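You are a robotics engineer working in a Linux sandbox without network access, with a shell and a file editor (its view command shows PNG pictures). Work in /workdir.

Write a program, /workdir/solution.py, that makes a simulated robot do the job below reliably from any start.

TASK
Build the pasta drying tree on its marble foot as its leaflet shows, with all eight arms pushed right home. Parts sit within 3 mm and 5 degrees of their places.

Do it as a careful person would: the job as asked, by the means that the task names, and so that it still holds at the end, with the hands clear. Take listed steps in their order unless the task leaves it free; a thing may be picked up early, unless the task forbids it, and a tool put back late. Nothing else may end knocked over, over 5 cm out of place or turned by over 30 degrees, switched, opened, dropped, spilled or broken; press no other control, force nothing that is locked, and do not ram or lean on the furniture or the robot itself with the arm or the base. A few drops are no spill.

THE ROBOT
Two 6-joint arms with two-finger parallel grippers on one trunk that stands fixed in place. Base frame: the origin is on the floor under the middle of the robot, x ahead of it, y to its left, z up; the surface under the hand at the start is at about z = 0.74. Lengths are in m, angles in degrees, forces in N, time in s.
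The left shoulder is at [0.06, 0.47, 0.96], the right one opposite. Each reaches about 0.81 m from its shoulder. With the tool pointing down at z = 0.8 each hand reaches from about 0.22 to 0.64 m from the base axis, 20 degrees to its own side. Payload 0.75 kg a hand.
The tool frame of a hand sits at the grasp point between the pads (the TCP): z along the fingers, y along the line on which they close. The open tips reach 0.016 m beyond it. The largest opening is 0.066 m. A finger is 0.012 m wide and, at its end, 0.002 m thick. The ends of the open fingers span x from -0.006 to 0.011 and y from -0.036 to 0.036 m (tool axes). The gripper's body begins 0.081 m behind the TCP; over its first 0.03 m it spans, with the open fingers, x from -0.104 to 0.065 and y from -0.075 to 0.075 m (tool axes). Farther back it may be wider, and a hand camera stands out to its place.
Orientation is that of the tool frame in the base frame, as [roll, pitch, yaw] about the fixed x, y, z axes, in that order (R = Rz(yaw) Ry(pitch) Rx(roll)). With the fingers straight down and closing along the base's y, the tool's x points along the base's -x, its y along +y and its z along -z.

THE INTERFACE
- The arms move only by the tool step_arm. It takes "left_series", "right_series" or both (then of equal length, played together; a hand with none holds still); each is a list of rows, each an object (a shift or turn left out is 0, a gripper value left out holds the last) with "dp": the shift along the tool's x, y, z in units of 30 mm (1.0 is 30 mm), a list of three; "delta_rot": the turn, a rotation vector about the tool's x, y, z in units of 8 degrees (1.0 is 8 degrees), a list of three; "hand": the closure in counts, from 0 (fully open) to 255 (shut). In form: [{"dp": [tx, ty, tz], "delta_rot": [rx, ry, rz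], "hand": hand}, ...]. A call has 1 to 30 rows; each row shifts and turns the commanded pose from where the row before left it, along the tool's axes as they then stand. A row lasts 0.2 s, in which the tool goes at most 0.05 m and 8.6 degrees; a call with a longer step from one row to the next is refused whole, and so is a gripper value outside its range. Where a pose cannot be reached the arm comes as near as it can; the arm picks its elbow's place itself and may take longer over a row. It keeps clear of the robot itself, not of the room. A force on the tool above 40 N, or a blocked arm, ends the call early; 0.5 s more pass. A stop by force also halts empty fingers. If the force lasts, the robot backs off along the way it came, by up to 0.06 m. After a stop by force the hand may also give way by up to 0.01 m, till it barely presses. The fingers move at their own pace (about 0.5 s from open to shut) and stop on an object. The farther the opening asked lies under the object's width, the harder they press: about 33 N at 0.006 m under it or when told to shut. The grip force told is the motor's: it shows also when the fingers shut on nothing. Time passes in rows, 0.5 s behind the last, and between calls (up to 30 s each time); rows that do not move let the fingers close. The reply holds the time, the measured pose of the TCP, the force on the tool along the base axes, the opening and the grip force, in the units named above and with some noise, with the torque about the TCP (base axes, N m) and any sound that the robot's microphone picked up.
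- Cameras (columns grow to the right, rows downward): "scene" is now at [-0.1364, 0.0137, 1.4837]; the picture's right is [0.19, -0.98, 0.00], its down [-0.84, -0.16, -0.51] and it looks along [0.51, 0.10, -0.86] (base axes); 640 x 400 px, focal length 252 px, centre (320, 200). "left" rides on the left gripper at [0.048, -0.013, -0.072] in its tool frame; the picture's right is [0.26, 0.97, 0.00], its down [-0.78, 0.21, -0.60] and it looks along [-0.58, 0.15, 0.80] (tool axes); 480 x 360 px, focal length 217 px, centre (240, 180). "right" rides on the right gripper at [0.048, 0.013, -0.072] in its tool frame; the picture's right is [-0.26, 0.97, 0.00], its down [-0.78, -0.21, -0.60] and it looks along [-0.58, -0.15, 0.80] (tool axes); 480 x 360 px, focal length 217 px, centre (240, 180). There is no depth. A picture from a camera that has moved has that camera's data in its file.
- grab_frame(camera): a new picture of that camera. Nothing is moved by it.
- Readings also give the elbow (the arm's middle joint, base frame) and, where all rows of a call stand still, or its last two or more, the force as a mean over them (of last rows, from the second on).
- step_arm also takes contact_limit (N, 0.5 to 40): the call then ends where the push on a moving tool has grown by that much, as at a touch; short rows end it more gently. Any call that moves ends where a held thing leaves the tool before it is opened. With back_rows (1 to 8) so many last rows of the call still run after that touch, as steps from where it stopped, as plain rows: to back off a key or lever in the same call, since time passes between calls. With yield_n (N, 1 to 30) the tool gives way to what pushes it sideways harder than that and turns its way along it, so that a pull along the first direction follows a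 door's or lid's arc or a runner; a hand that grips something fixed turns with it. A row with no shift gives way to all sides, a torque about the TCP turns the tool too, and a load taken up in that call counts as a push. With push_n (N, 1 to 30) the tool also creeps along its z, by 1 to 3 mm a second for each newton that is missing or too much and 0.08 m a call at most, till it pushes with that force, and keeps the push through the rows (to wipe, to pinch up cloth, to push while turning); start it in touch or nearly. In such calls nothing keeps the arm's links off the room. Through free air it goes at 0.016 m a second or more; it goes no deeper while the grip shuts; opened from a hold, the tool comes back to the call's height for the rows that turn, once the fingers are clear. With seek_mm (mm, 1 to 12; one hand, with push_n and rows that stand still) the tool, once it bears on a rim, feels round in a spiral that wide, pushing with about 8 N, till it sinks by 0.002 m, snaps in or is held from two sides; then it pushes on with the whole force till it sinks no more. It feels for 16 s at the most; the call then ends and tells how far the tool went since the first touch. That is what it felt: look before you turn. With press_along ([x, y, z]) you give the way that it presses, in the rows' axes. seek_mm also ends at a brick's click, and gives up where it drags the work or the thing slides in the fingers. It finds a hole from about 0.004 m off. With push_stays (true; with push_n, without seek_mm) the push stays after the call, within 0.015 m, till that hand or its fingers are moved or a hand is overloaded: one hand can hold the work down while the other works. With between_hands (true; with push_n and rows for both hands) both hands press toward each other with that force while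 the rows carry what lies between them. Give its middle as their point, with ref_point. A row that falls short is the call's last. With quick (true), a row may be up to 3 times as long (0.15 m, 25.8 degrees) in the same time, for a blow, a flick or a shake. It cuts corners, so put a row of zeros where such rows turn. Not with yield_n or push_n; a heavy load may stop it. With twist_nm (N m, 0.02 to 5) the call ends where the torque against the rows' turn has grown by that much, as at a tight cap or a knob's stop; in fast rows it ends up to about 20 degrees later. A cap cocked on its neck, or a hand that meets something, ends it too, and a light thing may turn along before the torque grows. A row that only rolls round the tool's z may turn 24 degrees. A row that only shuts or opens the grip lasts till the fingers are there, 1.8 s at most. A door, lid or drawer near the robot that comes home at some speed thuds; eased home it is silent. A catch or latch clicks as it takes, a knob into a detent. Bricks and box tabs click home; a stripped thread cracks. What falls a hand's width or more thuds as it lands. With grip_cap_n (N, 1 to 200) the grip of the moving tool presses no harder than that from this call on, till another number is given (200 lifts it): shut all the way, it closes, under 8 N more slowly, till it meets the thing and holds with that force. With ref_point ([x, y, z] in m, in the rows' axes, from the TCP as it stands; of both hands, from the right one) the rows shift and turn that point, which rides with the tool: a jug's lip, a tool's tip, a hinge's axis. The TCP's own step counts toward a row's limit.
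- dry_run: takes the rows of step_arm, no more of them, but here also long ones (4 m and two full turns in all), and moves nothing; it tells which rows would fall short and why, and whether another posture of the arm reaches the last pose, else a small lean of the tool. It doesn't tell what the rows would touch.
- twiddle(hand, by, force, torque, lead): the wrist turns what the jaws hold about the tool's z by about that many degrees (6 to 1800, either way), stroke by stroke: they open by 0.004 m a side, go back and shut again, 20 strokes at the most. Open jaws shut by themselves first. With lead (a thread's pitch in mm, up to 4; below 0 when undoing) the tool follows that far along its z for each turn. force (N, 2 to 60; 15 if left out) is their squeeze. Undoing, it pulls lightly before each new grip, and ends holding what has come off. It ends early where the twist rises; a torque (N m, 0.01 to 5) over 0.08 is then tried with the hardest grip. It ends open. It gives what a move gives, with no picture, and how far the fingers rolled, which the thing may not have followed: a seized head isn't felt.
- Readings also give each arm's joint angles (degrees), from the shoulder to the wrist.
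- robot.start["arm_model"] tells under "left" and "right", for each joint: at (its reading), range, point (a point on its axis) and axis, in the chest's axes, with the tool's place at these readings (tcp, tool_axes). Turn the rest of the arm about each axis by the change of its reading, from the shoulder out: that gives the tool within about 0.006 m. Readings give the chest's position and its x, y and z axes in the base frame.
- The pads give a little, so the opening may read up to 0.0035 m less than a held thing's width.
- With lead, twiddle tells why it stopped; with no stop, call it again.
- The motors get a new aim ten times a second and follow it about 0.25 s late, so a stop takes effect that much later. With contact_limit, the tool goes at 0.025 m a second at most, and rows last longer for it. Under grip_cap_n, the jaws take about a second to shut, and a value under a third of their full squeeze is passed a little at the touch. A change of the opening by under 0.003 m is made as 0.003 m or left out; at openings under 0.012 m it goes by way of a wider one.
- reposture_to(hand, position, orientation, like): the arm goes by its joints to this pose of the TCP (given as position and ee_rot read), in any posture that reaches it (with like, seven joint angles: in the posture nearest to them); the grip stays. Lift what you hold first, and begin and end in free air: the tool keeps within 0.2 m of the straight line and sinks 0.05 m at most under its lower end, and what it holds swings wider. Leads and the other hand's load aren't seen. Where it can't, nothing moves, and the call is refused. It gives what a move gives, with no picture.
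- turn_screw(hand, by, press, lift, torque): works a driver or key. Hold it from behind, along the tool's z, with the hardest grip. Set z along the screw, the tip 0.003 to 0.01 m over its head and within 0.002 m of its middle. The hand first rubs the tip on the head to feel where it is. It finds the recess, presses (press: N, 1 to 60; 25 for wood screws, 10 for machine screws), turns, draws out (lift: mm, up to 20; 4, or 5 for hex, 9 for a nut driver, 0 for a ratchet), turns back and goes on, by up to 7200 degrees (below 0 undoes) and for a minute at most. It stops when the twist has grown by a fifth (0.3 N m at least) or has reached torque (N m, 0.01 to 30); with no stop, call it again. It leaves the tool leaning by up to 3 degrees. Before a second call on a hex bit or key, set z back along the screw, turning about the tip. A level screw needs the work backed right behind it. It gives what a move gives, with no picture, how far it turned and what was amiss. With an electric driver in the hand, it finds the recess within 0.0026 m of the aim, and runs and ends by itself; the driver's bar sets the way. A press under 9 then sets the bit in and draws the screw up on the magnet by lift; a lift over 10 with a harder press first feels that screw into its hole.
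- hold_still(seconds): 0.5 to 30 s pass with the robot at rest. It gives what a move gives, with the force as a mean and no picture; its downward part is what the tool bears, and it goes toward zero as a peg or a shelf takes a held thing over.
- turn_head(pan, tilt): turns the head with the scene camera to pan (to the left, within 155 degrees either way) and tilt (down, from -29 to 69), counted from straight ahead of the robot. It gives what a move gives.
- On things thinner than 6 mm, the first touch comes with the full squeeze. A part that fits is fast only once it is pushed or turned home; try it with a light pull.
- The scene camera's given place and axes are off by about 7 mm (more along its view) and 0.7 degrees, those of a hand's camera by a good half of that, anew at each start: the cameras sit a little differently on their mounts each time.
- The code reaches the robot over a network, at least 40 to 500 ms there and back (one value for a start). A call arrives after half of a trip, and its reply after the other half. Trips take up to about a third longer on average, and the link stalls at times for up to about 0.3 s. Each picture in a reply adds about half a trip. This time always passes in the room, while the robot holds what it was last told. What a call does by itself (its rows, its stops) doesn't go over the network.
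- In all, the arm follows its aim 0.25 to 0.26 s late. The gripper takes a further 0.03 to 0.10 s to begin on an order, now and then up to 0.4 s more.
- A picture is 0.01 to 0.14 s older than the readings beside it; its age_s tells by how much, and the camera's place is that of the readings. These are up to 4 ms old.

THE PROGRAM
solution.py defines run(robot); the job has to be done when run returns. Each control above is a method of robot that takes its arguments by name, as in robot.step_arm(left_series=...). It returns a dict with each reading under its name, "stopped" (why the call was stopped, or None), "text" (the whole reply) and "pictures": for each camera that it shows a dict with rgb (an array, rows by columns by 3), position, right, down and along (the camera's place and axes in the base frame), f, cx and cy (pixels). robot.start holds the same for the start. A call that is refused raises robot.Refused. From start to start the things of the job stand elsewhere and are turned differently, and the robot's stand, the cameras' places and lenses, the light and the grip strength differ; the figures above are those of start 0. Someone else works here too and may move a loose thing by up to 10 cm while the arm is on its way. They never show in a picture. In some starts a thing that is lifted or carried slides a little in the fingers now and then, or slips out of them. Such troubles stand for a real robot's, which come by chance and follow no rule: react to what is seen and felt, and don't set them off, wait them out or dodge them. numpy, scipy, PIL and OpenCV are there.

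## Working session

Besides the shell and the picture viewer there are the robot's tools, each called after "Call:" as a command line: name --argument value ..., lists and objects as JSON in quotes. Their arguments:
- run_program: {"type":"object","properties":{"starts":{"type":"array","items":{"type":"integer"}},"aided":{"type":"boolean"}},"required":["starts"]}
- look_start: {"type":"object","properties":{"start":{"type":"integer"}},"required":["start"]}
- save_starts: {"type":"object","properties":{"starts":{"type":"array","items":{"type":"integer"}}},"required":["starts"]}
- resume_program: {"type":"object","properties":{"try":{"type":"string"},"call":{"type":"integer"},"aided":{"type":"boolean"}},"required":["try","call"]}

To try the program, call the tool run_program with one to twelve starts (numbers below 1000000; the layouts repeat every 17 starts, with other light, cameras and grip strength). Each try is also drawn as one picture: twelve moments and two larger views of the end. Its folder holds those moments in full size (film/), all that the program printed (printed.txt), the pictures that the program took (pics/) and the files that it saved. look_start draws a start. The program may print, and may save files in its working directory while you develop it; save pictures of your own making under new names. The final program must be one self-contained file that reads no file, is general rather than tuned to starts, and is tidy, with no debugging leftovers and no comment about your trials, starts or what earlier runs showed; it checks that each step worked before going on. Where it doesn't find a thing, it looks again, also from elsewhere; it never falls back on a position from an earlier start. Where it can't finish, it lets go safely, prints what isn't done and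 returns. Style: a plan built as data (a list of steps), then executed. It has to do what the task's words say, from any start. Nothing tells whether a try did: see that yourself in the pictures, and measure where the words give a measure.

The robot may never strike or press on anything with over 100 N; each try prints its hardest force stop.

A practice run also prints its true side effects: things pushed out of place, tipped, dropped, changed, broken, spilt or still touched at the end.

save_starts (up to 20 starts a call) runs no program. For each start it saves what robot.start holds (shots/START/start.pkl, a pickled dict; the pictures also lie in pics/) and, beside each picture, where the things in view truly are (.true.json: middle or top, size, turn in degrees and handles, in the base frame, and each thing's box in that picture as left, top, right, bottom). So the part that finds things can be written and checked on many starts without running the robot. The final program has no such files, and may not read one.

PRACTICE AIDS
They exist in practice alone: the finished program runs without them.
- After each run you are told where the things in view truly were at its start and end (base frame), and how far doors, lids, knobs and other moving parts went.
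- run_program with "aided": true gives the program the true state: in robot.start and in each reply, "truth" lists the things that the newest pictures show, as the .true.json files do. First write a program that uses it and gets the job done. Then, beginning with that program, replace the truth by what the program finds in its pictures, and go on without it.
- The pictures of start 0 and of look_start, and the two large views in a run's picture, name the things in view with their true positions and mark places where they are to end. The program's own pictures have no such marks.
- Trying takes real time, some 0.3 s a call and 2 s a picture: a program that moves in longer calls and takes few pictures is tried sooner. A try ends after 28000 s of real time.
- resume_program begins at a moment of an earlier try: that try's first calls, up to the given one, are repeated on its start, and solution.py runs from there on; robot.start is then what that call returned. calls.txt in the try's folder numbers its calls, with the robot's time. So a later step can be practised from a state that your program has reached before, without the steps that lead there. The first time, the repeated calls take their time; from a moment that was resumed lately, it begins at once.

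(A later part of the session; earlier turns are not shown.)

```bash
cd /workdir; cat src/30_view.py src/40_belief.py
```

```text
# ---------------------------------------------------------------- pictures

Fit = namedtuple("Fit", "T share count information pull")


class View:
    """A picture, with the means to lay shapes over its edges. Poses are in the camera's frame."""

    def __init__(self, picture, camera):
        self.rgb, self.f, self.camera = picture["rgb"], picture["f"], camera
        self.centre = np.array([picture["cx"], picture["cy"]]) - 0.5
        self.tones = cv2.GaussianBlur(np.log(self.rgb.astype(np.float32) + 40) * 100, (0, 0), 0.7)
        self.free = np.ones(self.rgb.shape[:2], bool)
        self.slopes = self.colours = None

    def pixels(self, points):
        return points[..., :2] / np.maximum(points[..., 2:], 5 * MM) * self.f + self.centre

    def sample(self, image, pixels):
        """Values of image at pixels; 0 outside the picture."""
        at = np.round(pixels).astype(int)
        inside = ((at >= 3) & (at < np.array(self.free.shape[::-1]) - 3)).all(-1)
        return np.where(inside, image[at[..., 1] * inside, at[..., 0] * inside], 0)

    def on_plane(self, image, points):
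        """Values of image at points given in the room."""
        return self.sample(image * self.free, self.pixels(carry(inverse(self.camera.world()), points)))

    def colour(self, name, table_points):
        """How much each pixel looks like this colour, judged against the table top's own."""
        if self.colours is None:
            logs = np.log(cv2.GaussianBlur(self.rgb.astype(np.float32), (0, 0), 0.7) + 10)
            tints = logs[..., 0] - logs[..., 1], logs[..., 2] - logs[..., 1], logs[..., 1]
            seen = np.array([self.on_plane(tint, table_points) for tint in tints]).T
            seen = seen[(seen[:, 2] > 4.5) & (seen[:, 0] > -0.4)]
            if len(seen) > len(self.camera.tints):
                self.camera.tints = seen
            seen = self.camera.tints
            mint = np.median(seen[abs(seen[:, 0] - np.percentile(seen[:, 0], 20)) < 0.04], axis=0)
            red, blue, light = (tint - own for tint, own in zip(tints, mint))
            warm, yellow = ramp(red, 0.08, 0.16), -blue / np.maximum(red, 0.05)
            self.colours = {
                "table": ramp(np.maximum(abs(red), abs(blue)), 0.09, 0.05) * ramp(light, -1.1, -0.8),
                "white": ramp(abs(red - 0.14), 0.11, 0.07) * ramp(blue, -0.05, 0) * ramp(light, -0.7, -0.4),
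                "wood": warm * ramp(abs(yellow - 1.15), 0.95, 0.65) * ramp(light, -1.3, -0.9),
                "yellow": ramp(yellow, 1.7, 2.2) * ramp(blue, -0.2, -0.35),
                "brown": warm * ramp(light, -0.15, -0.3) * np.maximum(ramp(yellow, 0.65, 0.4), ramp(light, -0.9, -1.2)),
                "teal": ramp(red, -0.12, -0.22)}
        return self.colours[name]

    def cover(self, hulls, grow=0):
        """The part of the picture that these convex hulls fill."""
        mask = np.zeros(self.free.shape, np.uint8)
        for hull in hulls:
            if hull[:, 2].max() > 0.01:
                cv2.fillConvexPoly(mask, cv2.convexHull(np.round(self.pixels(hull)).astype(np.int32)), 1)
        return cv2.dilate(mask, cv2.getStructuringElement(cv2.MORPH_ELLIPSE, (2 * grow + 1,) * 2)) > 0

    def edges(self, shape, T, others=()):
        """The shape's visible edge points, their pixels and the edges' normals in the picture."""
        points, along = shape.outline(inverse(T)[:3, 3])
        points, along = carry(T, points), along @ T[:3, :3].T
        shown = (points[:, 2] > 0.02) & (self.sample(self.free, self.pixels(points)) > 0)
        for other, there in others:
            back = inverse(there)
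            shown[shown] = ~other.hides(back[:3, 3], carry(back, points[shown]), 0.8 * MM)
        points, along = points[shown], along[shown]
        pixels = self.pixels(points)
        tangent = unit(self.pixels(points + 1e-4 * along) - pixels)
        return points, pixels, np.c_[-tangent[:, 1], tangent[:, 0]]

    def match(self, pixels, normals, reach):
        """Offset and strength of the likeliest edge within reach of each pixel."""
        steps = np.arange(-reach - 1.5, reach + 1.51, 0.5)
        line = pixels[:, None] + steps[:, None] * normals[:, None]
        profile = 0
        for aside in (-1, 0, 1):
            at = (line + aside * normals[:, None, ::-1] * [1, -1]).astype(np.float32)
            profile += cv2.remap(self.tones, at, None, cv2.INTER_CUBIC, borderMode=cv2.BORDER_REPLICATE) / 3
        slope = np.linalg.norm(profile[:, 2:] - profile[:, :-2], axis=2)
        before, here, after = slope[:, :-2], slope[:, 1:-1], slope[:, 2:]
        offset = steps[2:-2] + 0.25 * np.clip((before - after) / np.minimum(before - 2 * here + after, -1e-6), -1, 1)
        strength = np.where((here >= before) & (here > after), here, 0)
        best = np.arange(len(pixels)), (np.sqrt(strength) * np.exp(-0.8 * (offset / reach) ** 2)).argmax(1)
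        return offset[best], strength[best]

    def fit(self, shape, T, expected, doubt, others=(), reaches=(5, 4, 3, 2.5, 2, 2)):
        """Refines T against the edges, given the pose expected with the covariance doubt.

        The result's share tells how many of the visible edge points were found in place.
        """
        prior = np.linalg.inv(doubt)
        for reach in reaches:
            points, pixels, normals = self.edges(shape, T, others)
            if len(points) < 12:
                return Fit(T, 0.0, 0, None, None)
            offset, strength = self.match(pixels, normals, reach)
            depth = points[:, 2:]
            rate = self.f * np.c_[normals / depth, -(normals * points[:, :2]).sum(1, keepdims=True) / depth ** 2]
            J = np.c_[rate, np.cross(points - T[:3, 3], rate)]
            trust = np.clip(strength / 12, 0, 1) * (strength > 2) / (0.3 * reach) ** 2
            step, pull = np.zeros(6), prior @ gap(expected, T)
            for width in (0.5, 0.5, 0.25, 0.25, 0.25):
                weight = trust / (1 + ((offset - J @ step) / (width * reach)) ** 2) ** 2
                information = J.T @ (J * weight[:, None])
                step = np.linalg.solve(information + prior, J.T @ (weight * offset) + pull)
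            T = nudge(T, step)
        rest = offset - J @ step
        share = np.mean((abs(rest) < 0.8) & (strength > 3))
        return Fit(T, share, len(points), information, J.T @ (weight * rest))

    def search(self, shape, poses, span, others=()):
        """Slides each pose up to span pixels over the picture; returns them best first."""
        if self.slopes is None:
            soft = cv2.GaussianBlur(self.tones, (0, 0), 0.8)
            dx, dy = cv2.Sobel(soft, -1, 1, 0) / 8, cv2.Sobel(soft, -1, 0, 1) / 8
            maps = []
            for c, s, _ in (level(22.5 * k).astype(np.float32) for k in range(8)):
                across = (np.linalg.norm(dx * c + dy * s, axis=2) - np.linalg.norm(dy * c - dx * s, axis=2)).clip(0)
                across = np.where(self.free, across / (across + 5), 0.15).astype(np.float32)
                maps.append(cv2.GaussianBlur(cv2.dilate(across, np.ones((3, 3))), (0, 0), 1))
            self.slopes = np.pad(maps, ((0, 0), (60, 60), (60, 60)))
        span, found = int(min(span, 60)), []
        for T in poses:
            points, pixels, normals = self.edges(shape, T, others)
            if len(points) < 12:
                continue
            kinds = np.round(np.arctan2(normals[:, 1], normals[:, 0]) * 8 / np.pi).astype(int) % 8
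            score = sum(self.slopes[kind, y - span:y + span + 1, x - span:x + span + 1]
                        for kind, (x, y) in zip(kinds, np.round(pixels).astype(int) + 60)) / len(points)
            down, right = np.array(np.unravel_index(score.argmax(), score.shape)) - span
            ray = points.mean(0) / points[:, 2].mean()
            swing = np.cross(unit(ray), unit(ray + np.array([right, down, 0]) / self.f))
            found.append((score.max(), frame(spin(swing)) @ T))
        return [T for _, T in sorted(found, key=lambda entry: -entry[0])]


# ------------------------------------------------------------------ belief

class Belief:
    """A Kalman filter over a tree of frames: the arms' errors, the cameras and the parts."""

    def __init__(self):
        self.nodes, self.P = [], np.zeros((0, 0))

    def add(self, node):
        self.nodes.append(node)
        self.P = np.pad(self.P, (0, 6))
        return slice(len(self.P) - 6, len(self.P))

    def relative(self, node, other):
        """The pose of node in other's frame, and how it varies with the filter's state."""
        T, there = node.world(), other.world()
        axes = spatial(there[:3, :3], T[:3, 3])
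        return inverse(there) @ T, np.linalg.solve(axes, node.rates() - other.rates())

    def learn(self, node, other, T, information, pull=np.zeros(6)):
        """Takes in that node was measured at T in other's frame."""
        done = np.zeros(len(self.P))
        for _ in range(3):
            now, G = self.relative(node, other)
            gain = self.P @ G.T @ np.linalg.inv(np.eye(6) + information @ G @ self.P @ G.T)
            change = gain @ (information @ (gap(T, now) + G @ done) + pull)
            for each in self.nodes:
                each.correct((change - done)[each.states])
            done = change
        self.P -= gain @ information @ G @ self.P
        self.P = (self.P + self.P.T) / 2


class Node:
    """A frame whose pose on its parent is known with some doubt."""

    def __init__(self, belief, parent=None, T=np.eye(4), doubt=spread(0, 0)):
        self.belief, self.states = belief, belief.add(self)
        self.place(parent, T, doubt)

    def place(self, parent, T, doubt):
        self.parent, self.T = parent, T
        P = self.belief.P
        P[self.states], P[:, self.states] = 0, 0
        P[self.states, self.states] = doubt

    def blur(self, doubt):
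        self.belief.P[self.states, self.states] += doubt

    def hand_over(self, parent):
        """Hangs the frame on another parent without moving it."""
        self.T, G = self.belief.relative(self, parent)
        F = np.eye(len(self.belief.P))
        F[self.states] = G
        self.parent, self.belief.P = parent, F @ self.belief.P @ F.T

    def correct(self, change):
        self.T = nudge(self.T, change)

    def world(self):
        return self.T if self.parent is None else self.parent.world() @ self.T

    def own_rates(self):
        return spatial(self.parent.world()[:3, :3], self.world()[:3, 3])

    def rates(self):
        """The frame's twist in the world for a change in each of the filter's states."""
        if self.parent is None:
            return np.zeros((6, len(self.belief.P)))
        rates = self.parent.rates()
        rates[:, self.states] = self.own_rates()
        return rates

    @property
    def at(self):
        return self.world()[:3, 3]


class Camera(Node):
    tints = ()  # the table top's colours as this camera has shown them


class Part(Node):
    """A part: lost (no parent), loose in the room, in a hand, or fitted to another part."""

    def __init__(self, belief, name, kind):
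        super().__init__(belief)
        self.name, self.kind, self.shape = name, KINDS[kind], KINDS[kind].shape
        self.is_arm, self.slack, self.hole = kind == "arm", spread(0, 0), None

    def put(self, parent, T, doubt, slack):
        """slack is how far it may turn out to have shifted there."""
        self.place(parent, T, doubt)
        self.slack = slack

    def hulls(self, T):
        return [carry(T @ self.world(), hull) for hull in self.shape.hulls]


class Linkage(Node):
    """An arm's six joints; its states are the errors of their readings."""

    UPPER, FORE, HAND = np.array([0.06, 0, 0.3]), 0.3, 0.2
    LOW, HIGH = np.array([-170, -100, 10, -172, 8, -172]), np.array([170, 66, 170, 172, 122, 172])

    def __init__(self, belief, base):
        super().__init__(belief, base, doubt=np.diag(np.array([1.2, 0.7, 0.7, 3, 2, 3]) * DEG) ** 2)
        self.read, self.errors = np.zeros(6), np.zeros(6)

    @classmethod
    def links(cls, q):
        """Axis and a point on it for each joint, and the tool's pose, from the shoulder."""
        turret = about_z(q[0])
        fore = turret @ about_y(q[1] + q[2])
        elbow = turret @ about_y(q[1]) @ cls.UPPER
        wrist = elbow + fore[:, 2] * cls.FORE
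        rolled = fore @ about_z(q[3])
        R = rolled @ about_y(q[4]) @ about_z(q[5])
        axes = np.array([UP, turret[:, 1], turret[:, 1], fore[:, 2], rolled[:, 1], R[:, 2]])
        points = np.array([0 * UP, 0 * UP, elbow, wrist, wrist, wrist])
        return axes, points, frame(R, wrist + R[:, 2] * cls.HAND)

    @classmethod
    def solve(cls, T):
        """Joint angles for a tool pose from the shoulder; None if it is out of reach."""
        wrist = T[:3, 3] - cls.HAND * T[:3, 2]
        upper, kink = np.linalg.norm(cls.UPPER), np.arctan2(cls.UPPER[0], cls.UPPER[2])
        cosine = (wrist @ wrist - upper ** 2 - cls.FORE ** 2) / (2 * upper * cls.FORE)
        if abs(cosine) > 1:
            return None
        bend = np.arccos(cosine)
        lean = np.arctan2(np.hypot(*wrist[:2]), wrist[2])
        lean -= np.arctan2(cls.FORE * np.sin(bend), upper + cls.FORE * cosine)
        M = (about_z(heading(wrist)) @ about_y((lean + bend) / DEG)).T @ T[:3, :3]
        return np.array([heading(wrist) * DEG, lean - kink, bend + kink, np.arctan2(M[1, 2], M[0, 2]),
                         np.arccos(np.clip(M[2, 2], -1, 1)), np.arctan2(M[2, 1], -M[2, 0])]) / DEG

    def correct(self, change):
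        self.errors = self.errors + change / DEG

    def world(self):
        return self.parent.world() @ self.links(self.read + self.errors)[2]

    def own_rates(self):
        axes, points, _ = self.links(self.read + self.errors)
        base = self.parent.world()
        axes = axes @ base[:3, :3].T
        return np.c_[np.cross(carry(base, points), axes), axes].T
```

```bash
cd /workdir; cat src/45_sight.py src/50_arm.py src/60_cell.py
```

```text
# ------------------------------------------------------------------- sight

ON_TABLE = spread([5, 5, 0.1], [0.05, 0.05, 6])
TUMBLED = spread([5, 5, 6], [5, 5, 6])


class Table:
    """The free strip of table top between its front edge and the two leaflet stands."""

    def __init__(self, view):
        grid = self.grid(0.15, 0.95, -0.7, 0.7, 5 * MM)
        mask = view.on_plane(view.colour("table", self.grid(0.3, 0.6, -0.35, 0.4, 0.01)), grid) > 0.5
        mask = cv2.morphologyEx(mask.astype(np.uint8), cv2.MORPH_OPEN, np.ones((3, 3)))
        _, labels, sizes, _ = cv2.connectedComponentsWithStats(cv2.dilate(mask, np.ones((5, 5))))
        if len(sizes) < 2 or sizes[1:, 4].max() < 4000:
            raise Trouble("the table top is not to be seen")
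        mask = (mask > 0) & (labels == 1 + sizes[1:, 4].argmax())
        used = mask.sum(0) > 4
        x, y = np.where(mask, grid[..., 0], np.nan)[:, used], grid[0, used, 1]
        self.right, self.left, self.middle = y.min(), y.max(), (y.min() + y.max()) / 2
        self.front = np.percentile(np.nanmin(x, axis=0), 30)
        self.backs = [np.percentile(np.nanmax(x, axis=0)[side], 65) for side in (y > self.middle, y <= self.middle)]

    @staticmethod
    def grid(x0, x1, y0, y1, step):
        x, y = np.mgrid[x0:x1:step, y0:y1:step]
        return np.dstack([x, y, np.full_like(x, TABLE)])

    def inset(self, points):
        """How far inside the strip these points lie."""
        x, y = points[..., 0], points[..., 1]
        back = np.where(y > self.middle, *self.backs)
        return np.min([x - self.front, back - x, self.left - y, y - self.right], axis=0)

    def spots(self, step, margin):
        points = self.grid(0.17, 0.95, -0.7, 0.7, step).reshape(-1, 3)
        return points[self.inset(points) > margin]

    def clearance(self, points):
        """Distance to the top, the robot's own platform and the stands; the left one leans toward the robot."""
        x, y, z = points.T
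        over = z - (TABLE + 0.27)
        return np.min([z - TABLE, np.maximum(x - 0.175, z - 0.835),
                       np.max([self.backs[0] - x, over, self.middle - 0.02 - y], axis=0),
                       np.maximum((self.backs[1] - x + 0.55 * (z - TABLE)) * 0.87, over)], axis=0)


class Sight:
    """Finds parts in pictures and keeps the belief in line with them."""

    def __init__(self):
        self.belief = Belief()
        self.room = Node(self.belief)
        self.parts = {name: Part(self.belief, name, name) for name in KINDS if name != "arm"}
        self.parts.update({f"arm {n}": Part(self.belief, f"arm {n}", "arm") for n in range(1, 9)})
        self.table = self.rack = None
        self.random = np.random.default_rng(0)

    def known(self, but=()):
        return [part for part in self.parts.values() if part.parent is not None and part not in but]

    def loose(self):
        return [part for part in self.known() if part.parent is self.room]

    def blockers(self, view, part):
        """The other parts that may hide some of this one."""
        back = inverse(view.camera.world())
        ray = unit(carry(back, part.at)) if part.parent else None
        others = [(other.shape, back @ other.world()) for other in self.known([part])]
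        return [(shape, T) for shape, T in others if ray is None or np.linalg.norm(np.cross(ray, T[:3, 3])) < 0.25]

    def expectation(self, view, part):
        T, G = self.belief.relative(part, view.camera)
        axes = (inverse(view.camera.world()) @ part.parent.world())[:3, :3]
        axes = np.kron(np.eye(2), axes)
        return T, G @ self.belief.P @ G.T + spread(0.3, 0.2), axes @ part.slack @ axes.T

    def best_fit(self, view, part, expected, doubt, poses=None):
        """The best fit within doubt of the expected pose, or near the given poses."""
        others = self.blockers(view, part)
        span = 3 * view.f * np.sqrt(doubt[0, 0] + doubt[1, 1]) / max(expected[2, 3], 0.05)
        starts = [expected]
        if poses is not None:
            starts = view.search(part.shape, poses, 10, others)[:3]
        elif span > 7:
            draws = self.random.multivariate_normal(np.zeros(6), doubt, 24)
            starts += view.search(part.shape, starts + [nudge(expected, x) for x in draws], min(span, 30), others)[:2]
        return max((view.fit(part.shape, T, expected, doubt, others) for T in starts),
                   key=lambda fit: fit.share, default=Fit(expected, 0.0, 0, None, None))

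    def absorb(self, view, part, fit):
        """Learns from a fit, allowing for edges that all lie a little off."""
        ray, distance = unit(fit.T[:3, 3]), np.linalg.norm(fit.T[:3, 3])
        floor = spread(0.15 * distance / view.f / MM, 0.2)
        floor[:3, :3] += np.outer(ray, ray) * (0.15 * distance ** 2 / view.f / max(part.shape.radius, 0.015)) ** 2
        damp = np.linalg.inv(np.eye(6) + fit.information @ floor)
        self.belief.learn(part, view.camera, fit.T, damp @ fit.information, damp @ fit.pull)

    @staticmethod
    def plausible(T, expected, doubt):
        miss = gap(T, expected)
        return miss @ np.linalg.solve(doubt, miss) < 25

    def track(self, view, part):
        """Measures a part about where it is believed to be. Returns whether it is there."""
        expected, doubt, slack = self.expectation(view, part)
        fit = self.best_fit(view, part, expected, doubt)
        if fit.count < 20:
            return False
        fits = fit.share >= 0.55 and self.plausible(fit.T, expected, doubt)
        if not fits or fit.share < 0.7:
            wider = self.best_fit(view, part, expected, doubt + slack)
            if (wider.share >= max(0.6, fits * (fit.share + 0.1)) and wider.count > 0.7 * fit.count
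                    and self.plausible(wider.T, expected, doubt + slack)):
                part.blur(part.slack)
                fit, fits = wider, True
        if fits:
            self.absorb(view, part, fit)
        return fits

    def resting(self, part, tumbled):
        """The poses in which the part can rest on the table at the origin."""
        for tilt in part.kind.rests if tumbled else part.kind.rests[:1]:
            faces = (0, 45) if 0 < tilt < 180 and len(part.shape.hulls[0]) == 16 else (0,)
            yaws = range(0, 180, 3) if part.is_arm else range(0, 360, 10) if 0 < tilt < 180 else (0,)
            for face, yaw in product(faces, yaws):
                R = about_z(yaw) @ about_y(tilt) @ about_z(face)
                height = -(np.vstack(part.shape.hulls) @ R[2]).min()
                yield frame(R, [0, 0, RACK_SIZE[2] if part.is_arm else 0 if tilt == 0 else height])

    def candidates(self, view, part, tumbled=False, count=3):
        """The likeliest poses of a part in the room by its colour, away from the other known parts."""
        spots = self.table.spots(4 * MM, part.shape.radius - 0.04)
        back = inverse(view.camera.world())
        hulls = [hull for other in self.known([part]) for hull in other.hulls(back)]
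        paint = view.colour(part.kind.colour, spots[::7]) * ~view.cover(hulls, 1)
        inner, shell = part.shape.filling(-3 * MM), part.shape.filling(8 * MM)
        found = []
        for rest in self.resting(part, tumbled):
            middle = carry(rest, inner.mean(0))
            near = spots[view.on_plane(paint, spots + middle + rest[:3, 2] * 0.008) > 0.3]
            inside, around = (view.on_plane(paint, near[:, None] + carry(rest, p)).mean(1) for p in (inner, shell))
            score = inside - 0.7 * around
            found += [(score[k], shift(near[k]) @ rest) for k in np.argsort(-score)[:200] if score[k] > 0.25]
        chosen = []
        for _, T in sorted(found, key=lambda entry: -entry[0]):
            middle = carry(T, inner.mean(0))
            if all(np.linalg.norm(carry(other, inner) - middle, axis=1).min() > 0.018 for other in chosen):
                chosen.append(T)
                if len(chosen) == count:
                    break
        return chosen

    def identify(self, view, part, T):
        """Looks for the part's edges at a candidate pose; if they are there, that is where it now is."""
        flat = T[2, 2] > 0.99 and not part.is_arm
        slack = ON_TABLE if flat else TUMBLED
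        before = part.parent, part.T, part.slack, self.belief.P.copy()
        was = self.expectation(view, part)[:2] if part.parent is self.room else None
        part.put(self.room, T, slack + spread([15, 15, 0], [0, 0, 40]), slack)
        expected, doubt, _ = self.expectation(view, part)
        turns = range(-45, 45, 6) if abs(T[2, 2]) > 0.99 else (-6, -3, 0, 3, 6)
        back = inverse(view.camera.world())
        fit = self.best_fit(view, part, expected, doubt, [back @ nudge(T, np.r_[0, 0, 0, UP * a * DEG]) for a in turns])
        whole = len(part.shape.outline(inverse(fit.T)[:3, 3])[0])
        seen = fit.share >= 0.62 and fit.count > 0.55 * whole
        if seen and was and flat:
            same = [fit.T @ frame(about_z(a)) for a in range(0, 360, 90)]
            same = [T for T in same if self.plausible(T, *was)]
            if same:
                part.parent, part.T, part.slack, self.belief.P = before
                fit = fit._replace(T=same[0])
        if seen:
            self.absorb(view, part, fit)
        else:
            part.parent, part.T, part.slack, self.belief.P = before
        return seen

    def find(self, view, part, tumbled=False):
        return any(self.identify(view, part, T) for T in self.candidates(view, part, tumbled))

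    def find_arms(self, view):
        """Adds the loose arms that the picture shows to the known ones."""
        lost = [part for part in self.parts.values() if part.is_arm and part.parent is None]
        for T in self.candidates(view, lost[0], count=len(lost) + 2) if lost else ():
            if lost and self.identify(view, lost[0], T):
                lost.pop(0)


# -------------------------------------------------------------------- arms

class Trouble(Exception):
    """A step did not work out."""


class Arm:
    """One arm. Poses are true ones: the known errors of its readings and its friction are made up for."""

    WOBBLE = spread(0.5, 0.3)

    def __init__(self, cell, side):
        self.cell, self.robot, self.side = cell, cell.robot, side
        self.sign = 1 if side == "left" else -1
        self.shoulder = shift(0.06, 0.47 * self.sign, 0.96)
        belief = cell.belief
        self.linkage = Linkage(belief, Node(belief, cell.room, self.shoulder, spread(8, 0.15)))
        self.tool = Node(belief, self.linkage, doubt=self.WOBBLE)
        right, down = [0.256 * self.sign, 0.9667, 0], [-0.7756, 0.2055 * self.sign, -0.5968]
        mount = frame(spin(spin_of(np.c_[right, down, np.cross(right, down)])), [0.048, -0.013 * self.sign, -0.0725])
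        self.camera = Node(belief, self.tool, mount, spread(3.5, 0.3))
        self.aim, self.read, self.width = None, None, 0.066
        self.way, self.trim = np.ones(6), np.zeros((2, 6))

    def take(self, reply):
        """Takes in the readings of a reply."""
        roll, pitch, yaw = reply[self.side + "_ee_rot"]
        read = frame(about_z(yaw) @ about_y(pitch) @ spin([roll * DEG, 0, 0]), reply[self.side + "_position"])
        if self.read is not None:
            moved = gap(read, self.read)
            keep = np.exp(-np.linalg.norm(moved[:3]) / 0.5 - np.linalg.norm(moved[3:]) / 2)
            P, states = self.cell.belief.P, self.tool.states
            P[states] *= keep
            P[:, states] *= keep
            self.tool.blur(self.WOBBLE * (1 - keep ** 2))
            self.tool.T = nudge(np.eye(4), keep * gap(self.tool.T, np.eye(4)))
        self.read, self.width = read, reply[self.side + "_grip_width"]
        self.force = np.array(reply[self.side + "_ft_force"])
        self.linkage.read = Linkage.solve(inverse(self.shoulder) @ read)

    @property
    def pose(self):
        return self.tool.world()

    def joints_for(self, T):
        """The readings at which the tool truly is at T; None if it can't get there."""
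        q = Linkage.solve(inverse(self.linkage.parent.world()) @ T @ inverse(self.tool.T))
        if q is None:
            return None
        q = q - self.linkage.errors
        return q if ((q > Linkage.LOW) & (q < Linkage.HIGH)).all() else None

    def lag(self, q, way):
        """How far each joint rests from its command, under gravity, after moving this way."""
        load = np.sin(q[1] * DEG + 0.2) + 0.6 * np.sin((q[1] + q[2]) * DEG)
        lean = Linkage.links(q)[2][:3, 2] @ level(q[0])
        sag = np.array([0, 0.05 + 1.05 * load + 0.2 * lean, 0.45, -0.4 * np.sin(q[3] * DEG), 0.15 * lean, 0])
        friction = np.array([0.11, 0.5 + 0.5 * load, 0.32, 0.15, 0.2, 0.2])
        return sag - way * friction + (self.trim[0] * (1 + way) + self.trim[1] * (1 - way)) / 2

    def aims_for(self, path):
        """The commands that lead the joints through a list of readings."""
        last, aims = self.linkage.read, []
        for q in path:
            self.way = np.where(abs(q - last) > 0.02, np.sign(q - last), self.way)
            aims.append(self.shoulder @ Linkage.links(q - self.lag(q, self.way))[2])
            last = q
        return aims

    def send(self, aims, **options):
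        """Commands these poses, a row each. Returns why the arm was stopped, if it was."""
        rows = []
        for aim in aims:
            step = gap(aim, self.aim)
            count = int(max(np.linalg.norm(step[:3]) / 0.045, np.linalg.norm(step[3:]) / (8 * DEG))) + 1
            for _ in range(count):
                axes = self.aim[:3, :3].T
                self.aim = nudge(self.aim, step / count)
                rows.append({"dp": (axes @ step[:3] / count / 0.03).tolist(),
                             "delta_rot": (axes @ step[3:] / count / (8 * DEG)).tolist()})
        for k in range(0, len(rows), 30):
            reply = self.cell.take(self.robot.step_arm(**{self.side + "_series": rows[k:k + 30]}, **options))
            if reply["stopped"]:
                self.aim = self.read
                return reply["stopped"]
        return None

    def line(self, T, pace, start=None):
        """Joint readings along the straight way to T, pace apart."""
        start = self.pose if start is None else start
        step = gap(T, start)
        count = int(max(np.linalg.norm(step[:3]), np.linalg.norm(step[3:]) * 0.25) / pace) + 1
        path = [self.joints_for(nudge(start, step * k / count)) for k in range(1, count + 1)]
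        if any(q is None for q in path):
            raise Trouble(f"the {self.side} arm can't reach a pose")
        return path

    def follow(self, path, **options):
        """Leads the joints through path, and leaves the command where they no longer creep."""
        aims = self.aims_for(path)
        rest = self.shoulder @ Linkage.links(path[-1] - self.lag(path[-1], 0 * self.way))[2]
        return self.send(aims + [aims[-1]] * 2 + [rest], **options)

    def glide(self, T, pace=0.025, **options):
        return self.follow(self.line(T, pace), **options)

    def settle(self, T, within=0.4 * MM, tries=6):
        """Homes in on T through free air, learning the joints' friction on the way."""
        for _ in range(tries):
            miss = gap(T, self.pose)
            if np.linalg.norm(miss[:3]) < within and np.linalg.norm(miss[3:]) * 0.06 < within:
                return True
            path = self.line(T, 0.01)
            if self.follow(path):
                return False
            self.trim[(self.way < 0).astype(int), np.arange(6)] += np.clip(0.8 * (self.linkage.read - path[-1]), -0.3, 0.3)
            if DEBUG: print('      settle', self.way, np.round(100*(self.linkage.read - path[-1])), gap(self.pose,T)[:3]/MM)
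        return False

    def grip(self, width, **options):
        count = int(np.clip(255 * (1 - width / 0.066), 0, 255))
        self.cell.take(self.robot.step_arm(**{self.side + "_series": [{"hand": count}, {}, {}]}, **options))

    def reset(self, T):
        """Goes to a read pose by the joints, which also makes the commanded pose known."""
        R = T[:3, :3]
        angles = [heading([R[2, 2], R[2, 1]]), -np.arcsin(R[2, 0]) / DEG, heading(R[:, 0])]
        self.cell.take(self.robot.reposture_to(hand=self.side, position=T[:3, 3].tolist(), orientation=angles))
        self.aim = T


# --------------------------------------------------------------- work cell

class Cell:
    """The robot, and what it knows of the parts."""

    def __init__(self, robot):
        self.robot, self.belief = robot, Belief()
        self.room = Node(self.belief)
        self.left, self.right = self.arms = Arm(self, "left"), Arm(self, "right")
        self.parts = {}
        self.take(robot.start)

    def take(self, reply):
        for arm in self.arms:
            arm.take(reply)
        self.reply = reply
        return reply

    def wait(self, seconds=0.5):
        self.take(self.robot.hold_still(seconds=seconds))

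    def picture(self, arm):
        """A picture from this hand, with both hands' fingers masked."""
        self.wait()
        view = View(self.robot.grab_frame(camera=arm.side)["pictures"][arm.side])
        view.camera = arm.camera
        for each in self.arms:
            T = inverse(arm.camera.world()) @ each.pose
            hulls = [carry(T, side) for hull in FINGER_HULLS for side in both_fingers(hull, each.width)]
            view.free &= ~view.cover(hulls, 3)
        return view

    def calibrate(self, arm):
        """Finds how the hand's camera sits, from the open fingers in its picture."""
        view = self.picture(arm)
        view.free[:] = True
        T, G = self.belief.relative(arm.tool, arm.camera)
        points, _, normals = view.edges(finger_shape(arm.width, FINGER_EDGES[:3]), T)
        dark = cv2.GaussianBlur((view.rgb.max(2) < 90).astype(np.float32), (0, 0), 1.5)
        shifts = np.mgrid[-12:13, -12:13, -12:13].reshape(3, -1).T * MM
        pixels = view.pixels(points[::2] + shifts[:, None])
        contrast = abs(view.sample(dark, pixels + 2.5 * normals[::2]) - view.sample(dark, pixels - 2.5 * normals[::2]))
        start = shift(shifts[contrast.mean(1).argmax()]) @ T
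        T, share, _, information, pull = view.fit(finger_shape(arm.width), start, T, G @ self.belief.P @ G.T + spread(0.1, 0.01))
        self.belief.learn(arm.tool, arm.camera, T, information, pull)
        return share

    def blockers(self, view, part):
        back = inverse(view.camera.world())
        return [(other.shape, back @ other.world()) for other in self.parts.values()
                if other is not part and other.parent is not None]

    def measure(self, view, part, turns=(0,), least=0.5):
        """Fits the part in the picture and learns from it. Returns whether it was seen."""
        expected, G = self.belief.relative(part, view.camera)
        doubt = G @ self.belief.P @ G.T
        others = self.blockers(view, part)
        span = 3 * view.f * np.sqrt(doubt[0, 0] + doubt[1, 1]) / max(expected[2, 3], 0.05)
        starts = [expected]
        if span > 6:
            starts = view.search(part.shape, [expected @ frame(about_z(a)) for a in turns], span, others)[:3]
        fits = [view.fit(part.shape, T, expected, doubt + spread(0.3, 0.3), others) for T in starts]
        T, share, count, information, pull = max(fits, key=lambda fit: fit[1], default=(None, 0, 0, None, None))
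        self.noted(view, part, T, expected, share, count, others)
        if share < least:
            return False
        ray, distance = unit(T[:3, 3]), np.linalg.norm(T[:3, 3])
        floor = spread(0.15 * distance / view.f / MM, 0.2)
        floor[:3, :3] += np.outer(ray, ray) * (0.15 * distance ** 2 / view.f / part.shape.radius) ** 2
        damp = np.linalg.inv(np.eye(6) + information @ floor)
        self.belief.learn(part, view.camera, T, damp @ information, damp @ pull)
        return True

    def noted(self, *what):
        pass
```

```bash
cd /workdir; cat dev/dbg.py dev/data.py dev/common.py dev/e1.py dev/e2.py dev/e3.py tools/exp.sh tools/mont.py; cat /tmp/det.py
```

```text
# development helpers, appended to the program for experiments
import pickle, os, sys
np.set_printoptions(precision=1, suppress=True, linewidth=200)
NAMES={'marble foot':'foot','tall column':'column','dark hub':'dark hub','short spacer':'spacer','teal hub':'teal hub','ball finial':'finial'}
def mmdeg(x): return np.r_[x[:3]/MM,x[3:]/DEG]
class Dbg:
    n=0; views=[]; verbose=True
def _noted(self,view,part,T,expected,share,count,others):
    if not hasattr(view,'dbg'):
        Dbg.n+=1; view.dbg=Dbg.n; view.im=cv2.resize(view.rgb[:,:,::-1],None,fx=3,fy=3,interpolation=cv2.INTER_CUBIC)
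    if T is None or count==0: return
    for p in view.edges(part.shape,T,others)[1]: cv2.circle(view.im,tuple(int(v) for v in np.round((p+0.5)*3-0.5)),1,(0,0,255),-1)
    cv2.imwrite('fit%03d.jpg'%view.dbg,view.im[::-1,::-1])
    if Dbg.verbose: print('  fit',view.dbg,part.name,'share %.2f n %d'%(share,count),mmdeg(gap(T,expected)))
Cell.noted=_noted
def say(cell,arm,tag,T=None):
    r=cell.reply; s=[l for l in r['text'].split('\n') if 'sound' in l.lower() or 'heard' in l.lower()]
    print(tag,'t%.0f'%r['t'],arm.side[0],arm.pose[:3,3]/MM,'' if T is None else mmdeg(gap(arm.pose,T)),'F',arm.force,'w%.1f'%(arm.width/MM),r[arm.side+'_grip_force'],r['stopped'] or '',s or '')
def truth(cell):
    out={}
    for cam in ('scene','left','right'):
        for t in cell.robot.grab_frame(camera=cam).get('truth',[]): out[(t['name'],tuple(t['centre']))]=t
    return list(out.values())
def tell(cell,names):
    for t in truth(cell):
        if any(n in t['name'] for n in names) and (t['name']!='drying arm' or t['centre'][2]>0.77): print('   true',t['name'],t['centre'],t['yaw'],t['tilt'])
def from_truth(cell):
    for t in truth(cell):
        if t['name'] in NAMES:
            n=NAMES[t['name']]; p=cell.parts.get(n) or Part(cell.belief,n,n); cell.parts[n]=p
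            p.place(cell.room,frame(about_z(t['yaw']),t['centre'][:2]+[TABLE]),spread(np.array([1,1,0.1]),np.array([0.05,0.05,1])))
def keep(cell,name):
    r=cell.robot; cell.robot=None
    for a in cell.arms: a.robot=None
    import types
    state=dict(P=cell.belief.P,nodes=[dict(T=n.T,parent=None if n.parent is None else cell.belief.nodes.index(n.parent),errors=getattr(n,'errors',None),name=getattr(n,'name',None),kind=getattr(n,'kind',None)) for n in cell.belief.nodes],
       arms=[dict(aim=a.aim,way=a.way,trim=a.trim) for a in cell.arms],extra=getattr(cell,'extra',None))
    pickle.dump(state,open(name+'.pkl','wb')); cell.robot=r
    for a in cell.arms: a.robot=r
    print('kept',name,'t',cell.reply['t'])
def restore(cell,path):
    s=pickle.load(open(path,'rb')); B=cell.belief
    for d in s['nodes'][len(B.nodes):]:
        if d['name']: cell.parts[d['name']]=Part(B,d['name'],d['kind'])
        else: Node(B)
    for n,d in zip(B.nodes,s['nodes']):
        n.T=d['T']; n.parent=None if d['parent'] is None else B.nodes[d['parent']]
        if d['errors'] is not None: n.errors=d['errors']
    B.P=s['P']; cell.extra=s['extra']
    for a,d in zip(cell.arms,s['arms']): a.__dict__.update(d)
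DEBUG=False
import pickle,json,glob
def layout(s):
    th={}
    for f in glob.glob(f'/workdir/shots/{s}/pics/*.true.json'):
        for t in json.load(open(f))['things']: th[(t['name'],tuple(t['centre']))]=t
    return list(th.values())
def pictures():
    for s in range(17):
        d=pickle.load(open(f'/workdir/shots/{s}/start.pkl','rb'))
        for c in('scene','left','right'): yield s,c,d['pictures'][c]
    for f in sorted(glob.glob('/workdir/runs/00[45]*/log.pkl')):
        s=int(f.split('start')[1].split('/')[0])
        for e in pickle.load(open(f,'rb')):
            if 'pic' in e: yield s,e['cam'],e['pic']
def travel(arm,T,pace=6):
    q0,q1=arm.linkage.read,arm.joints_for(T); n=int(abs(q1-q0).max()/pace)+1
    return arm.follow([q0+(q1-q0)*k/n for k in range(1,n+1)])
def pick_az(arm,part,period=90,near=None):
    yaw=heading(part.world()[:3,0]); rad=heading(part.at-arm.shoulder[:3,3]) if near is None else near
    return rad+wrap(yaw-rad,period)
def dowels_from_truth(cell):
    ts=truth(cell); rack=[t for t in ts if t['name']=='arm rest'][0]
    ds=sorted([t for t in ts if t['name']=='drying arm' and t['centre'][2]<0.77],key=lambda t:t['centre'][0]); out=[]
    az=90+wrap(rack['yaw']-90,180)
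    for t in ds:
        n='arm %d'%(sum(p.kind=='arm' for p in cell.parts.values())+1); p=cell.parts[n]=Part(cell.belief,n,'arm')
        p.place(cell.room,frame(about_z(az)@about_y(90),t['centre']),spread(np.array([1,1,0.3]),np.array([0.1,0.1,1]))); out.append(p)
    return out
def extra_lines(cell): return [l[:90] for l in cell.reply['text'].split('\n') if not l.startswith(('left','right','chest','head','t:','stops'))] or ''
def depth(cell):
    ts=truth(cell); out=[]
    for h in [t for t in ts if 'hub' in t['name'] and t['centre'][2]>0.85][:1]:
        for d in [t for t in ts if t['name']=='drying arm' and t['centre'][2]>0.85]:
            out.append('hub %s tilt %d depth %.1f dz %.0f'%(h['centre'],h['tilt'],103-1000*np.hypot(*(np.array(h['centre'])-d['centre'])[:2]),1000*(d['centre'][2]-h['centre'][2])))
    print('     ',out[:1])
def travel(arm,T,pace=6):
    q0,q1=arm.linkage.read,arm.joints_for(T); n=int(abs(q1-q0).max()/pace)+1
    return arm.follow([q0+(q1-q0)*k/n for k in range(1,n+1)])
def pick_az(arm,part,period=90,near=None):
    yaw=heading(part.world()[:3,0]); rad=heading(part.at-arm.shoulder[:3,3]) if near is None else near
    return rad+wrap(yaw-rad,period)
def stack(cell,part,below,gz,tilt=35):
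    L=cell.left
    az=pick_az(L,part); G=pointing(part.at+UP*gz,az,tilt); print('grasp',part.name,az,L.joints_for(G))
    L.grip(0.066); travel(L,shift(0,0,0.06)@G@shift(0,0,-0.09))
    v=cell.picture(L); cell.measure(v,part)
    L.glide(G@shift(0,0,-0.05)); v=cell.picture(L); cell.measure(v,part)
    G=pointing(part.at+UP*gz,pick_az(L,part),tilt); L.settle(G@shift(0,0,-0.04)); say(cell,L,'pre',G@shift(0,0,-0.04))
    L.glide(G@shift(0,0,0.008),0.008); say(cell,L,'in',G@shift(0,0,0.008)); 
    L.grip(0); say(cell,L,'shut',G@shift(0,0,0.008))
    part.hand_over(L.tool); part.blur(spread(1.5,1.5)); 
    L.glide(shift(0,0,0.03)@L.pose,0.01); v=cell.picture(L); cell.measure(v,part); print('in hand',part.T[:3,3]/MM,part.T[:3,:3].round(3).tolist())
    seat=lambda: below.world()@shift(0,0,below.shape.height)
    azp=pick_az(L,below)
    k=min(range(4),key=lambda k:abs(wrap(heading(-(seat()@frame(about_z(90*k))@inverse(part.T))[:3,0])-azp)))
    goal=lambda h: seat()@frame(about_z(90*k),[0,0,h])@inverse(part.T)
    L.glide(shift(0,0,max(0,goal(0.05)[2,3]-L.pose[2,3]))@L.pose)
    travel(L,goal(0.05)); print('place q',L.linkage.read)
    for h in (0.05,0.025,0.018):
        L.settle(goal(h)); say(cell,L,'over',goal(h)); v=cell.picture(L); cell.measure(v,part); cell.measure(v,below)
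    L.settle(goal(0.018)); say(cell,L,'over',goal(0.018))
    path=L.line(goal(-0.03),0.002); aims=L.aims_for(path); done=False
    for i in range(0,len(aims),2):
        stop=L.send(aims[i:i+2]); say(cell,L,'down %d'%(18-2*i-4),goal(0))
        if stop or L.force[2]>32: break
    v=cell.picture(L); part.blur(spread(1.5,1.5)); cell.measure(v,part); cell.measure(v,below); print('seat',mmdeg(gap(part.world(),seat()@frame(about_z(90*k)))))
    L.send(L.aims_for([L.linkage.read+0.03*np.sign(L.joints_for(shift(0,0,0.005)@L.pose)-L.linkage.read)])); say(cell,L,'relax',goal(0))
    L.grip(0.066); part.place(below,frame(about_z(90*k),[0,0,below.shape.height]),spread(0.5,0.5))
    L.glide(L.pose@shift(0,0,-0.06),0.01); v=cell.picture(L); cell.measure(v,part); cell.measure(v,below)
    L.glide(shift(0,0,0.05)@L.pose)
    tell(cell,[part.name,'foot'])
def run(robot):
    cell=Cell(robot); L,R=cell.arms; P=cell.parts
    for a in cell.arms:
        a.reset(pointing([0.3,0.3*a.sign,1.04],0,0)); print('cal',cell.calibrate(a),mmdeg(gap(a.camera.T,np.eye(4)))[:3])
    from_truth(cell); Dbg.verbose=False
    for a,T in ((L,pointing([0.32,0.25,0.97],-20,0)),(L,pointing([0.35,0.15,0.92],-60,20)),(L,pointing([0.3,0.2,0.95],30,10)),(L,pointing([0.3,0.3,1.0],0,0)),
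                (R,pointing([0.32,-0.1,0.92],40,0)),(R,pointing([0.3,-0.05,0.9],70,30)),(R,pointing([0.3,-0.1,0.92],0,0)),(R,pointing([0.3,-0.3,1.0],0,0))):
        travel(a,T); v=cell.picture(a)
        print([cell.measure(v,p) for p in sorted(P.values(),key=lambda p:-p.shape.radius)],a.linkage.errors,(a.linkage.parent.at-a.shoulder[:3,3])/MM)
    Dbg.verbose=True; keep(cell,'cal')
    stack(cell,P['column'],P['foot'],0.09); keep(cell,'column')
    stack(cell,P['dark hub'],P['column'],0.022); keep(cell,'hub')
def run(robot):
    cell=Cell(robot); L,R=cell.arms; P=cell.parts
    restore(cell,'/workdir/runs/007_start2/hub.pkl'); L.trim[:]=0
    L.reset(L.read); hub=P['dark hub']
    np.set_printoptions(precision=2)
    T0=L.pose
    for d in ([0,0,0.02],[0,0,-0.02],[0.02,0,0],[-0.001,0,0]):
        T=shift(d)@L.pose; goal=L.joints_for(T); L.glide(T,0.01); print('move',d,L.way); print('   ',L.linkage.read-goal)
        for s in (0.5,1,3,10): cell.wait(s); print('   ',s,L.linkage.read-goal,L.force)
    np.set_printoptions(precision=1)
    az=pick_az(L,hub); print('az',az)
    G=pointing(hub.at+UP*0.024,az,35)
    L.glide(G@shift(0,0,-0.05)); L.settle(G@shift(0,0,-0.04)); L.glide(G@shift(0,0,0.008),0.008); L.grip(0); say(cell,L,'shut'); print(cell.reply['text'])
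    T0=L.pose; aims=L.aims_for(L.line(shift(0,0,0.024)@T0,0.002))
    for i in range(0,len(aims),2): L.send(aims[i:i+2]); say(cell,L,'pull',T0)
    tell(cell,['hub','column','foot'])
    L.glide(shift(0,0,-0.002)@T0,0.004); say(cell,L,'back',T0);print(cell.reply['text'][-300:])
    tell(cell,['hub','column','foot'])
    c=hub.at
    for a in list(range(-5,-41,-5))+list(range(-35,41,5)):
        T=shift(c)@frame(about_z(a))@shift(-c)@T0; L.glide(T,0.01)
        if a%20==0: say(cell,L,'turn %d'%a,T); print(cell.reply['left_torque']); tell(cell,['dark hub','foot'])
def run(robot):
    global DEBUG
    cell=Cell(robot); L,R=cell.arms; P=cell.parts
    restore(cell,'/workdir/runs/007_start2/hub.pkl'); L.trim[:]=0
    L.reset(L.read); hub=P['dark hub']
    az=pick_az(L,hub); G=pointing(hub.at+UP*0.024,az,35)
    L.glide(G@shift(0,0,-0.05)); L.settle(G@shift(0,0,-0.04)); L.glide(G@shift(0,0,0.008),0.008); L.grip(0)
    T0=L.pose; c=hub.at; turn=-90-az
    path=[L.joints_for(shift(c)@frame(about_z(a))@shift(-c)@T0) for a in np.linspace(0,turn-2,30)[1:]]
    L.follow(path); L.grip(0.066); L.glide(L.pose@shift(0,0,-0.06),0.01)
    f=P['foot']; f.T=f.T@frame(about_z(turn)); f.blur(spread(np.array([4,4,0]),np.array([0,0,4])))
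    for n in ('column','dark hub'): P[n].blur(spread(np.array([.2,.2,0]),np.array([0,0,2])))
    v=cell.picture(L); [cell.measure(v,P[n]) for n in ('dark hub','column','foot')]
    travel(L,pointing([0.3,0.3,1.0],-30,0))
    D=dowels_from_truth(cell); d=D[2]; az=heading(d.world()[:3,2]); print('dowel az',az)
    travel(R,pointing(d.at+[0,0,0.12],az,0)); v=cell.picture(R); [cell.measure(v,x) for x in D]
    tilt=30
    grasp=lambda: pointing(carry(d.world(),[0,0,-0.015]),heading(d.world()[:3,2]),tilt)@shift(-0.002,0,-0.011)
    R.grip(0.026); print(R.joints_for(grasp()))
    travel(R,grasp()@shift(0,0,-0.07)); v=cell.picture(R); cell.measure(v,d)
    DEBUG=True
    R.settle(grasp()@shift(0,0,-0.025)); v=cell.picture(R); cell.measure(v,d)
    R.glide(grasp(),0.005); say(cell,R,'in',grasp()); R.grip(0); say(cell,R,'shut',grasp())
    d.hand_over(R.tool); d.blur(spread(1,1)); R.glide(shift(0,0,0.03)@R.pose,0.01);  v=cell.picture(R); cell.measure(v,d); print(d.T[:3,3]/MM,d.T[:3,2].round(3).tolist())
    tell(cell,['hub','foot','drying'])
    k=min(range(4),key=lambda k:abs(wrap(heading(hub.world()[:3,0])+45+90*k-45)))
    def goal(depth):
        H=hub.world(); a=heading(H[:3,0])+45+90*k
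        tip=H[:3,3]+UP*HOLE_Z+level(a)*(depth-0.028)
        Rd=pointing([0,0,0],a,tilt)[:3,:3]; ax=Rd@d.T[:3,2]; Rd=spin(np.cross(ax,level(a)))@Rd
        return frame(Rd,tip-Rd@carry(d.T,[0,0,0.075]))
    R.glide(shift(0,0,0.15)@R.pose); travel(R,goal(-0.04)); print(R.linkage.read)
    for dep in (-0.04,-0.02,-0.006):
        R.settle(goal(dep)); v=cell.picture(R); [cell.measure(v,x) for x in (d,hub,P['column'],f)]
    cell.extra=dict(k=k,d=d.name); keep(cell,'dowel'); cell.picture(L); tell(cell,['hub','foot','drying'])
#!/bin/bash
# builds solution.py from the core and an experiment file
cd /workdir; cat src/[1-6]*.py dev/dbg.py "$@" > solution.py; python -c "import solution"
import sys, cv2, numpy as np, os
# usage: mont.py out cols scale [rot] files...
out=sys.argv[1]; cols=int(sys.argv[2]); sc=float(sys.argv[3]); fs=sys.argv[4:]
rot=False
if fs[0]=='rot': rot=True; fs=fs[1:]
ims=[]
for f in fs:
    im=cv2.imread(f)
    if rot and 'scene' not in f: im=im[::-1,::-1].copy()
    im=cv2.resize(im,None,fx=sc,fy=sc,interpolation=cv2.INTER_CUBIC if sc>1 else cv2.INTER_AREA)
    cv2.putText(im,os.path.basename(f)[:-4],(4,14),0,0.5,(0,0,255),1)
    ims.append(im)
H=max(i.shape[0] for i in ims);W=max(i.shape[1] for i in ims)
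ims=[cv2.copyMakeBorder(i,0,H-i.shape[0],0,W-i.shape[1],0) for i in ims]
while len(ims)%cols: ims.append(np.zeros_like(ims[0]))
cv2.imwrite(out,np.vstack([np.hstack(ims[i:i+cols]) for i in range(0,len(ims),cols)]))
import sys,time; sys.path.insert(0,'dev')
src=''.join(open(f'src/{f}.py').read() for f in ('10_geometry','20_shapes','30_view','40_belief','45_sight'))
exec(src)
class Trouble(Exception): pass
from data import *
np.set_printoptions(precision=1,suppress=True)
NAMES={'marble foot':'foot','tall column':'column','dark hub':'dark hub','short spacer':'spacer','teal hub':'teal hub','ball finial':'finial'}
for s,c,p in pictures():
    if c!='scene': continue
    t0=time.time(); S=Sight(); cam=Camera(S.belief,S.room,frame(spin(spin_of(np.c_[p['right'],p['down'],p['along']])),p['position']),spread(8,0.8)); v=View(p,cam)
    try: S.table=T=Table(v)
    except Trouble as e: print(s,e); continue
    tr={NAMES[t['name']]:t for t in layout(s) if t['name'] in NAMES}; out=[]
    lf=[round(t['centre'][0]-0.0965,3) for t in layout(s) if t['name']=='leaflet']
    arms=S.candidates(v,S.parts['arm 1'],count=8); ta=np.array([t['centre'] for t in layout(s) if t['name']=='drying arm'])
    ea=[int(np.linalg.norm(ta-A[:3,3],axis=1).min()*1000) for A in arms]
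    for n in ('foot','teal hub','finial','column','dark hub','spacer'):
        C=S.candidates(v,S.parts[n],count=1)
        if C: S.parts[n].put(S.room,C[0],ON_TABLE,ON_TABLE)
        out.append('-' if not C or n not in tr else int(1000*np.linalg.norm(C[0][:2,3]-tr[n]['centre'][:2])))
    print(s,'%.3f %.3f %.3f y %.2f %.2f'%(T.front,*T.backs,T.right,T.left),lf,out,ea,'%.1fs'%(time.time()-t0))
```

View /workdir/start0/pics/000_scene.png

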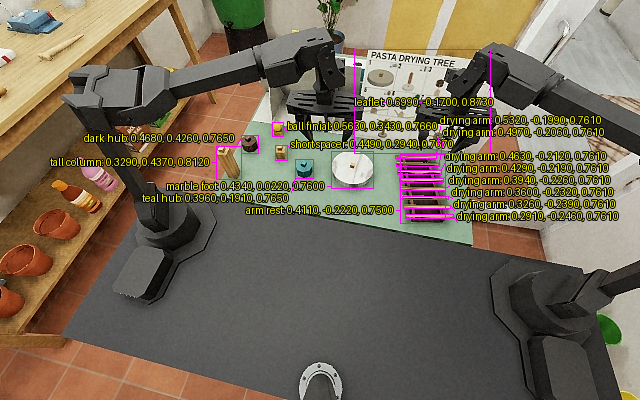

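```bash
cd /workdir; sed -i 's/self.grid(0.3, 0.6, -0.35, 0.4, 0.01))/self.grid(0.3, 0.6, -0.35, 0.4, 0.01).reshape(-1, 3))/' src/45_sight.py; python /tmp/det.py 2>&1 | tail -50
```

```text
0 0.240 0.625 0.615 y -0.41 0.46 [0.602] [16, 20, 21, 30, 22, 19] [23, 13, 14, 19, 16, 22, 15, 656] 3.2s
1 0.275 0.645 0.650 y -0.43 0.42 [] [8, 4, 6, 9, 3, 13] [3, 3, 4, 2, 2, 1, 4, 0] 2.5s
2 0.285 0.660 0.680 y -0.33 0.54 [] [12, 7, 6, 343, 13, 12] [5, 5, 8, 7, 8, 5, 6, 400] 3.7s
3 0.215 0.545 0.535 y -0.37 0.48 [0.541] [11, 10, 5, 15, 11, 10] [16, 13, 17, 8, 20, 20, 19, 22] 3.1s
4 0.275 0.650 0.650 y -0.45 0.42 [0.652] [12, 9, 14, 17, 9, 11] [18, 15, 21, 15, 18, 19, 12, 12] 2.8s
5 0.235 0.615 0.630 y -0.44 0.44 [] [5, 14, 5, 17, 19, 5] [8, 8, 5, 7, 4, 4, 6, 2] 2.9s
6 0.225 0.600 0.590 y -0.38 0.47 [0.597] [11, 4, 10, 18, 3, 6] [9, 11, 10, 10, 12, 11, 8, 8] 3.2s
7 0.215 0.540 0.550 y -0.48 0.37 [0.554] [11, 13, 8, 6, 7, 8] [8, 7, 6, 2, 6, 8, 4, 7] 2.5s
8 0.230 0.605 0.603 y -0.50 0.37 [0.602] [2, 9, 5, 201, 3, 173] [17, 15, 12, 17, 15, 10, 5, 13] 2.3s
9 0.315 0.601 0.685 y -0.53 0.32 [0.703] [7, 18, '-', 496, 12, 12] [15, 15, 15, 17, 17, 16, 14, 17] 3.3s
10 0.395 0.745 0.775 y -0.37 0.49 [] [24, 21, 6, 13, 20, 23] [25, 23, 27, 27, 22, 24, 24, 25] 3.8s
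11 0.280 0.650 0.650 y -0.44 0.42 [0.645] [9, 4, 6, 9, 4, 8] [3, 6, 0, 2, 1, 5, 3, 7] 3.3s
12 0.220 0.510 0.615 y -0.54 0.32 [0.619] [11, 8, 14, 162, 6, 116] [3, 5, 5, 6, 4, 4, 5, 6] 2.6s
13 0.285 0.655 0.646 y -0.33 0.52 [] [0, 1, 8, 10, 3, 2] [6, 8, 7, 4, 5, 9, 7, 6] 4.4s
14 0.325 0.665 0.704 y -0.39 0.48 [] [7, 4, 5, 10, 24, 516] [3, 4, 2, 2, 4, 494, 521, 416] 4.2s
15 0.280 0.650 0.660 y -0.48 0.38 [] [6, 3, 6, 8, 10, 9] [7, 3, 4, 5, 3, 7, 5, 4] 4.3s
16 0.225 0.600 0.605 y -0.44 0.41 [0.602] [4, 0, 21, 10, 2, 2] [6, 5, 8, 5, 7, 7, 8, 619] 3.3s
0 0.240 0.625 0.615 y -0.41 0.46 [0.602] [16, 20, 21, 30, 27, 19] [23, 13, 22, 16, 14, 19, 18, 656] 3.3s
1 0.275 0.645 0.650 y -0.43 0.42 [] [8, 4, 14, 5, 3, 9] [3, 2, 2, 2, 3, 1, 4, 0] 2.6s
2 0.285 0.665 0.685 y -0.33 0.54 [] [4, 7, 6, 14, 13, 12] [5, 10, 8, 5, 7, 2, 5, 8] 4.2s
3 0.215 0.545 0.535 y -0.37 0.48 [0.541] [14, 10, 5, 6, 11, 10] [14, 17, 17, 13, 20, 20, 19, 22] 3.1s
6 0.228 0.600 0.590 y -0.38 0.48 [0.597] [11, 9, 10, 4, 1, 2] [9, 11, 10, 11, 10, 12, 8, 12] 3.6s
```

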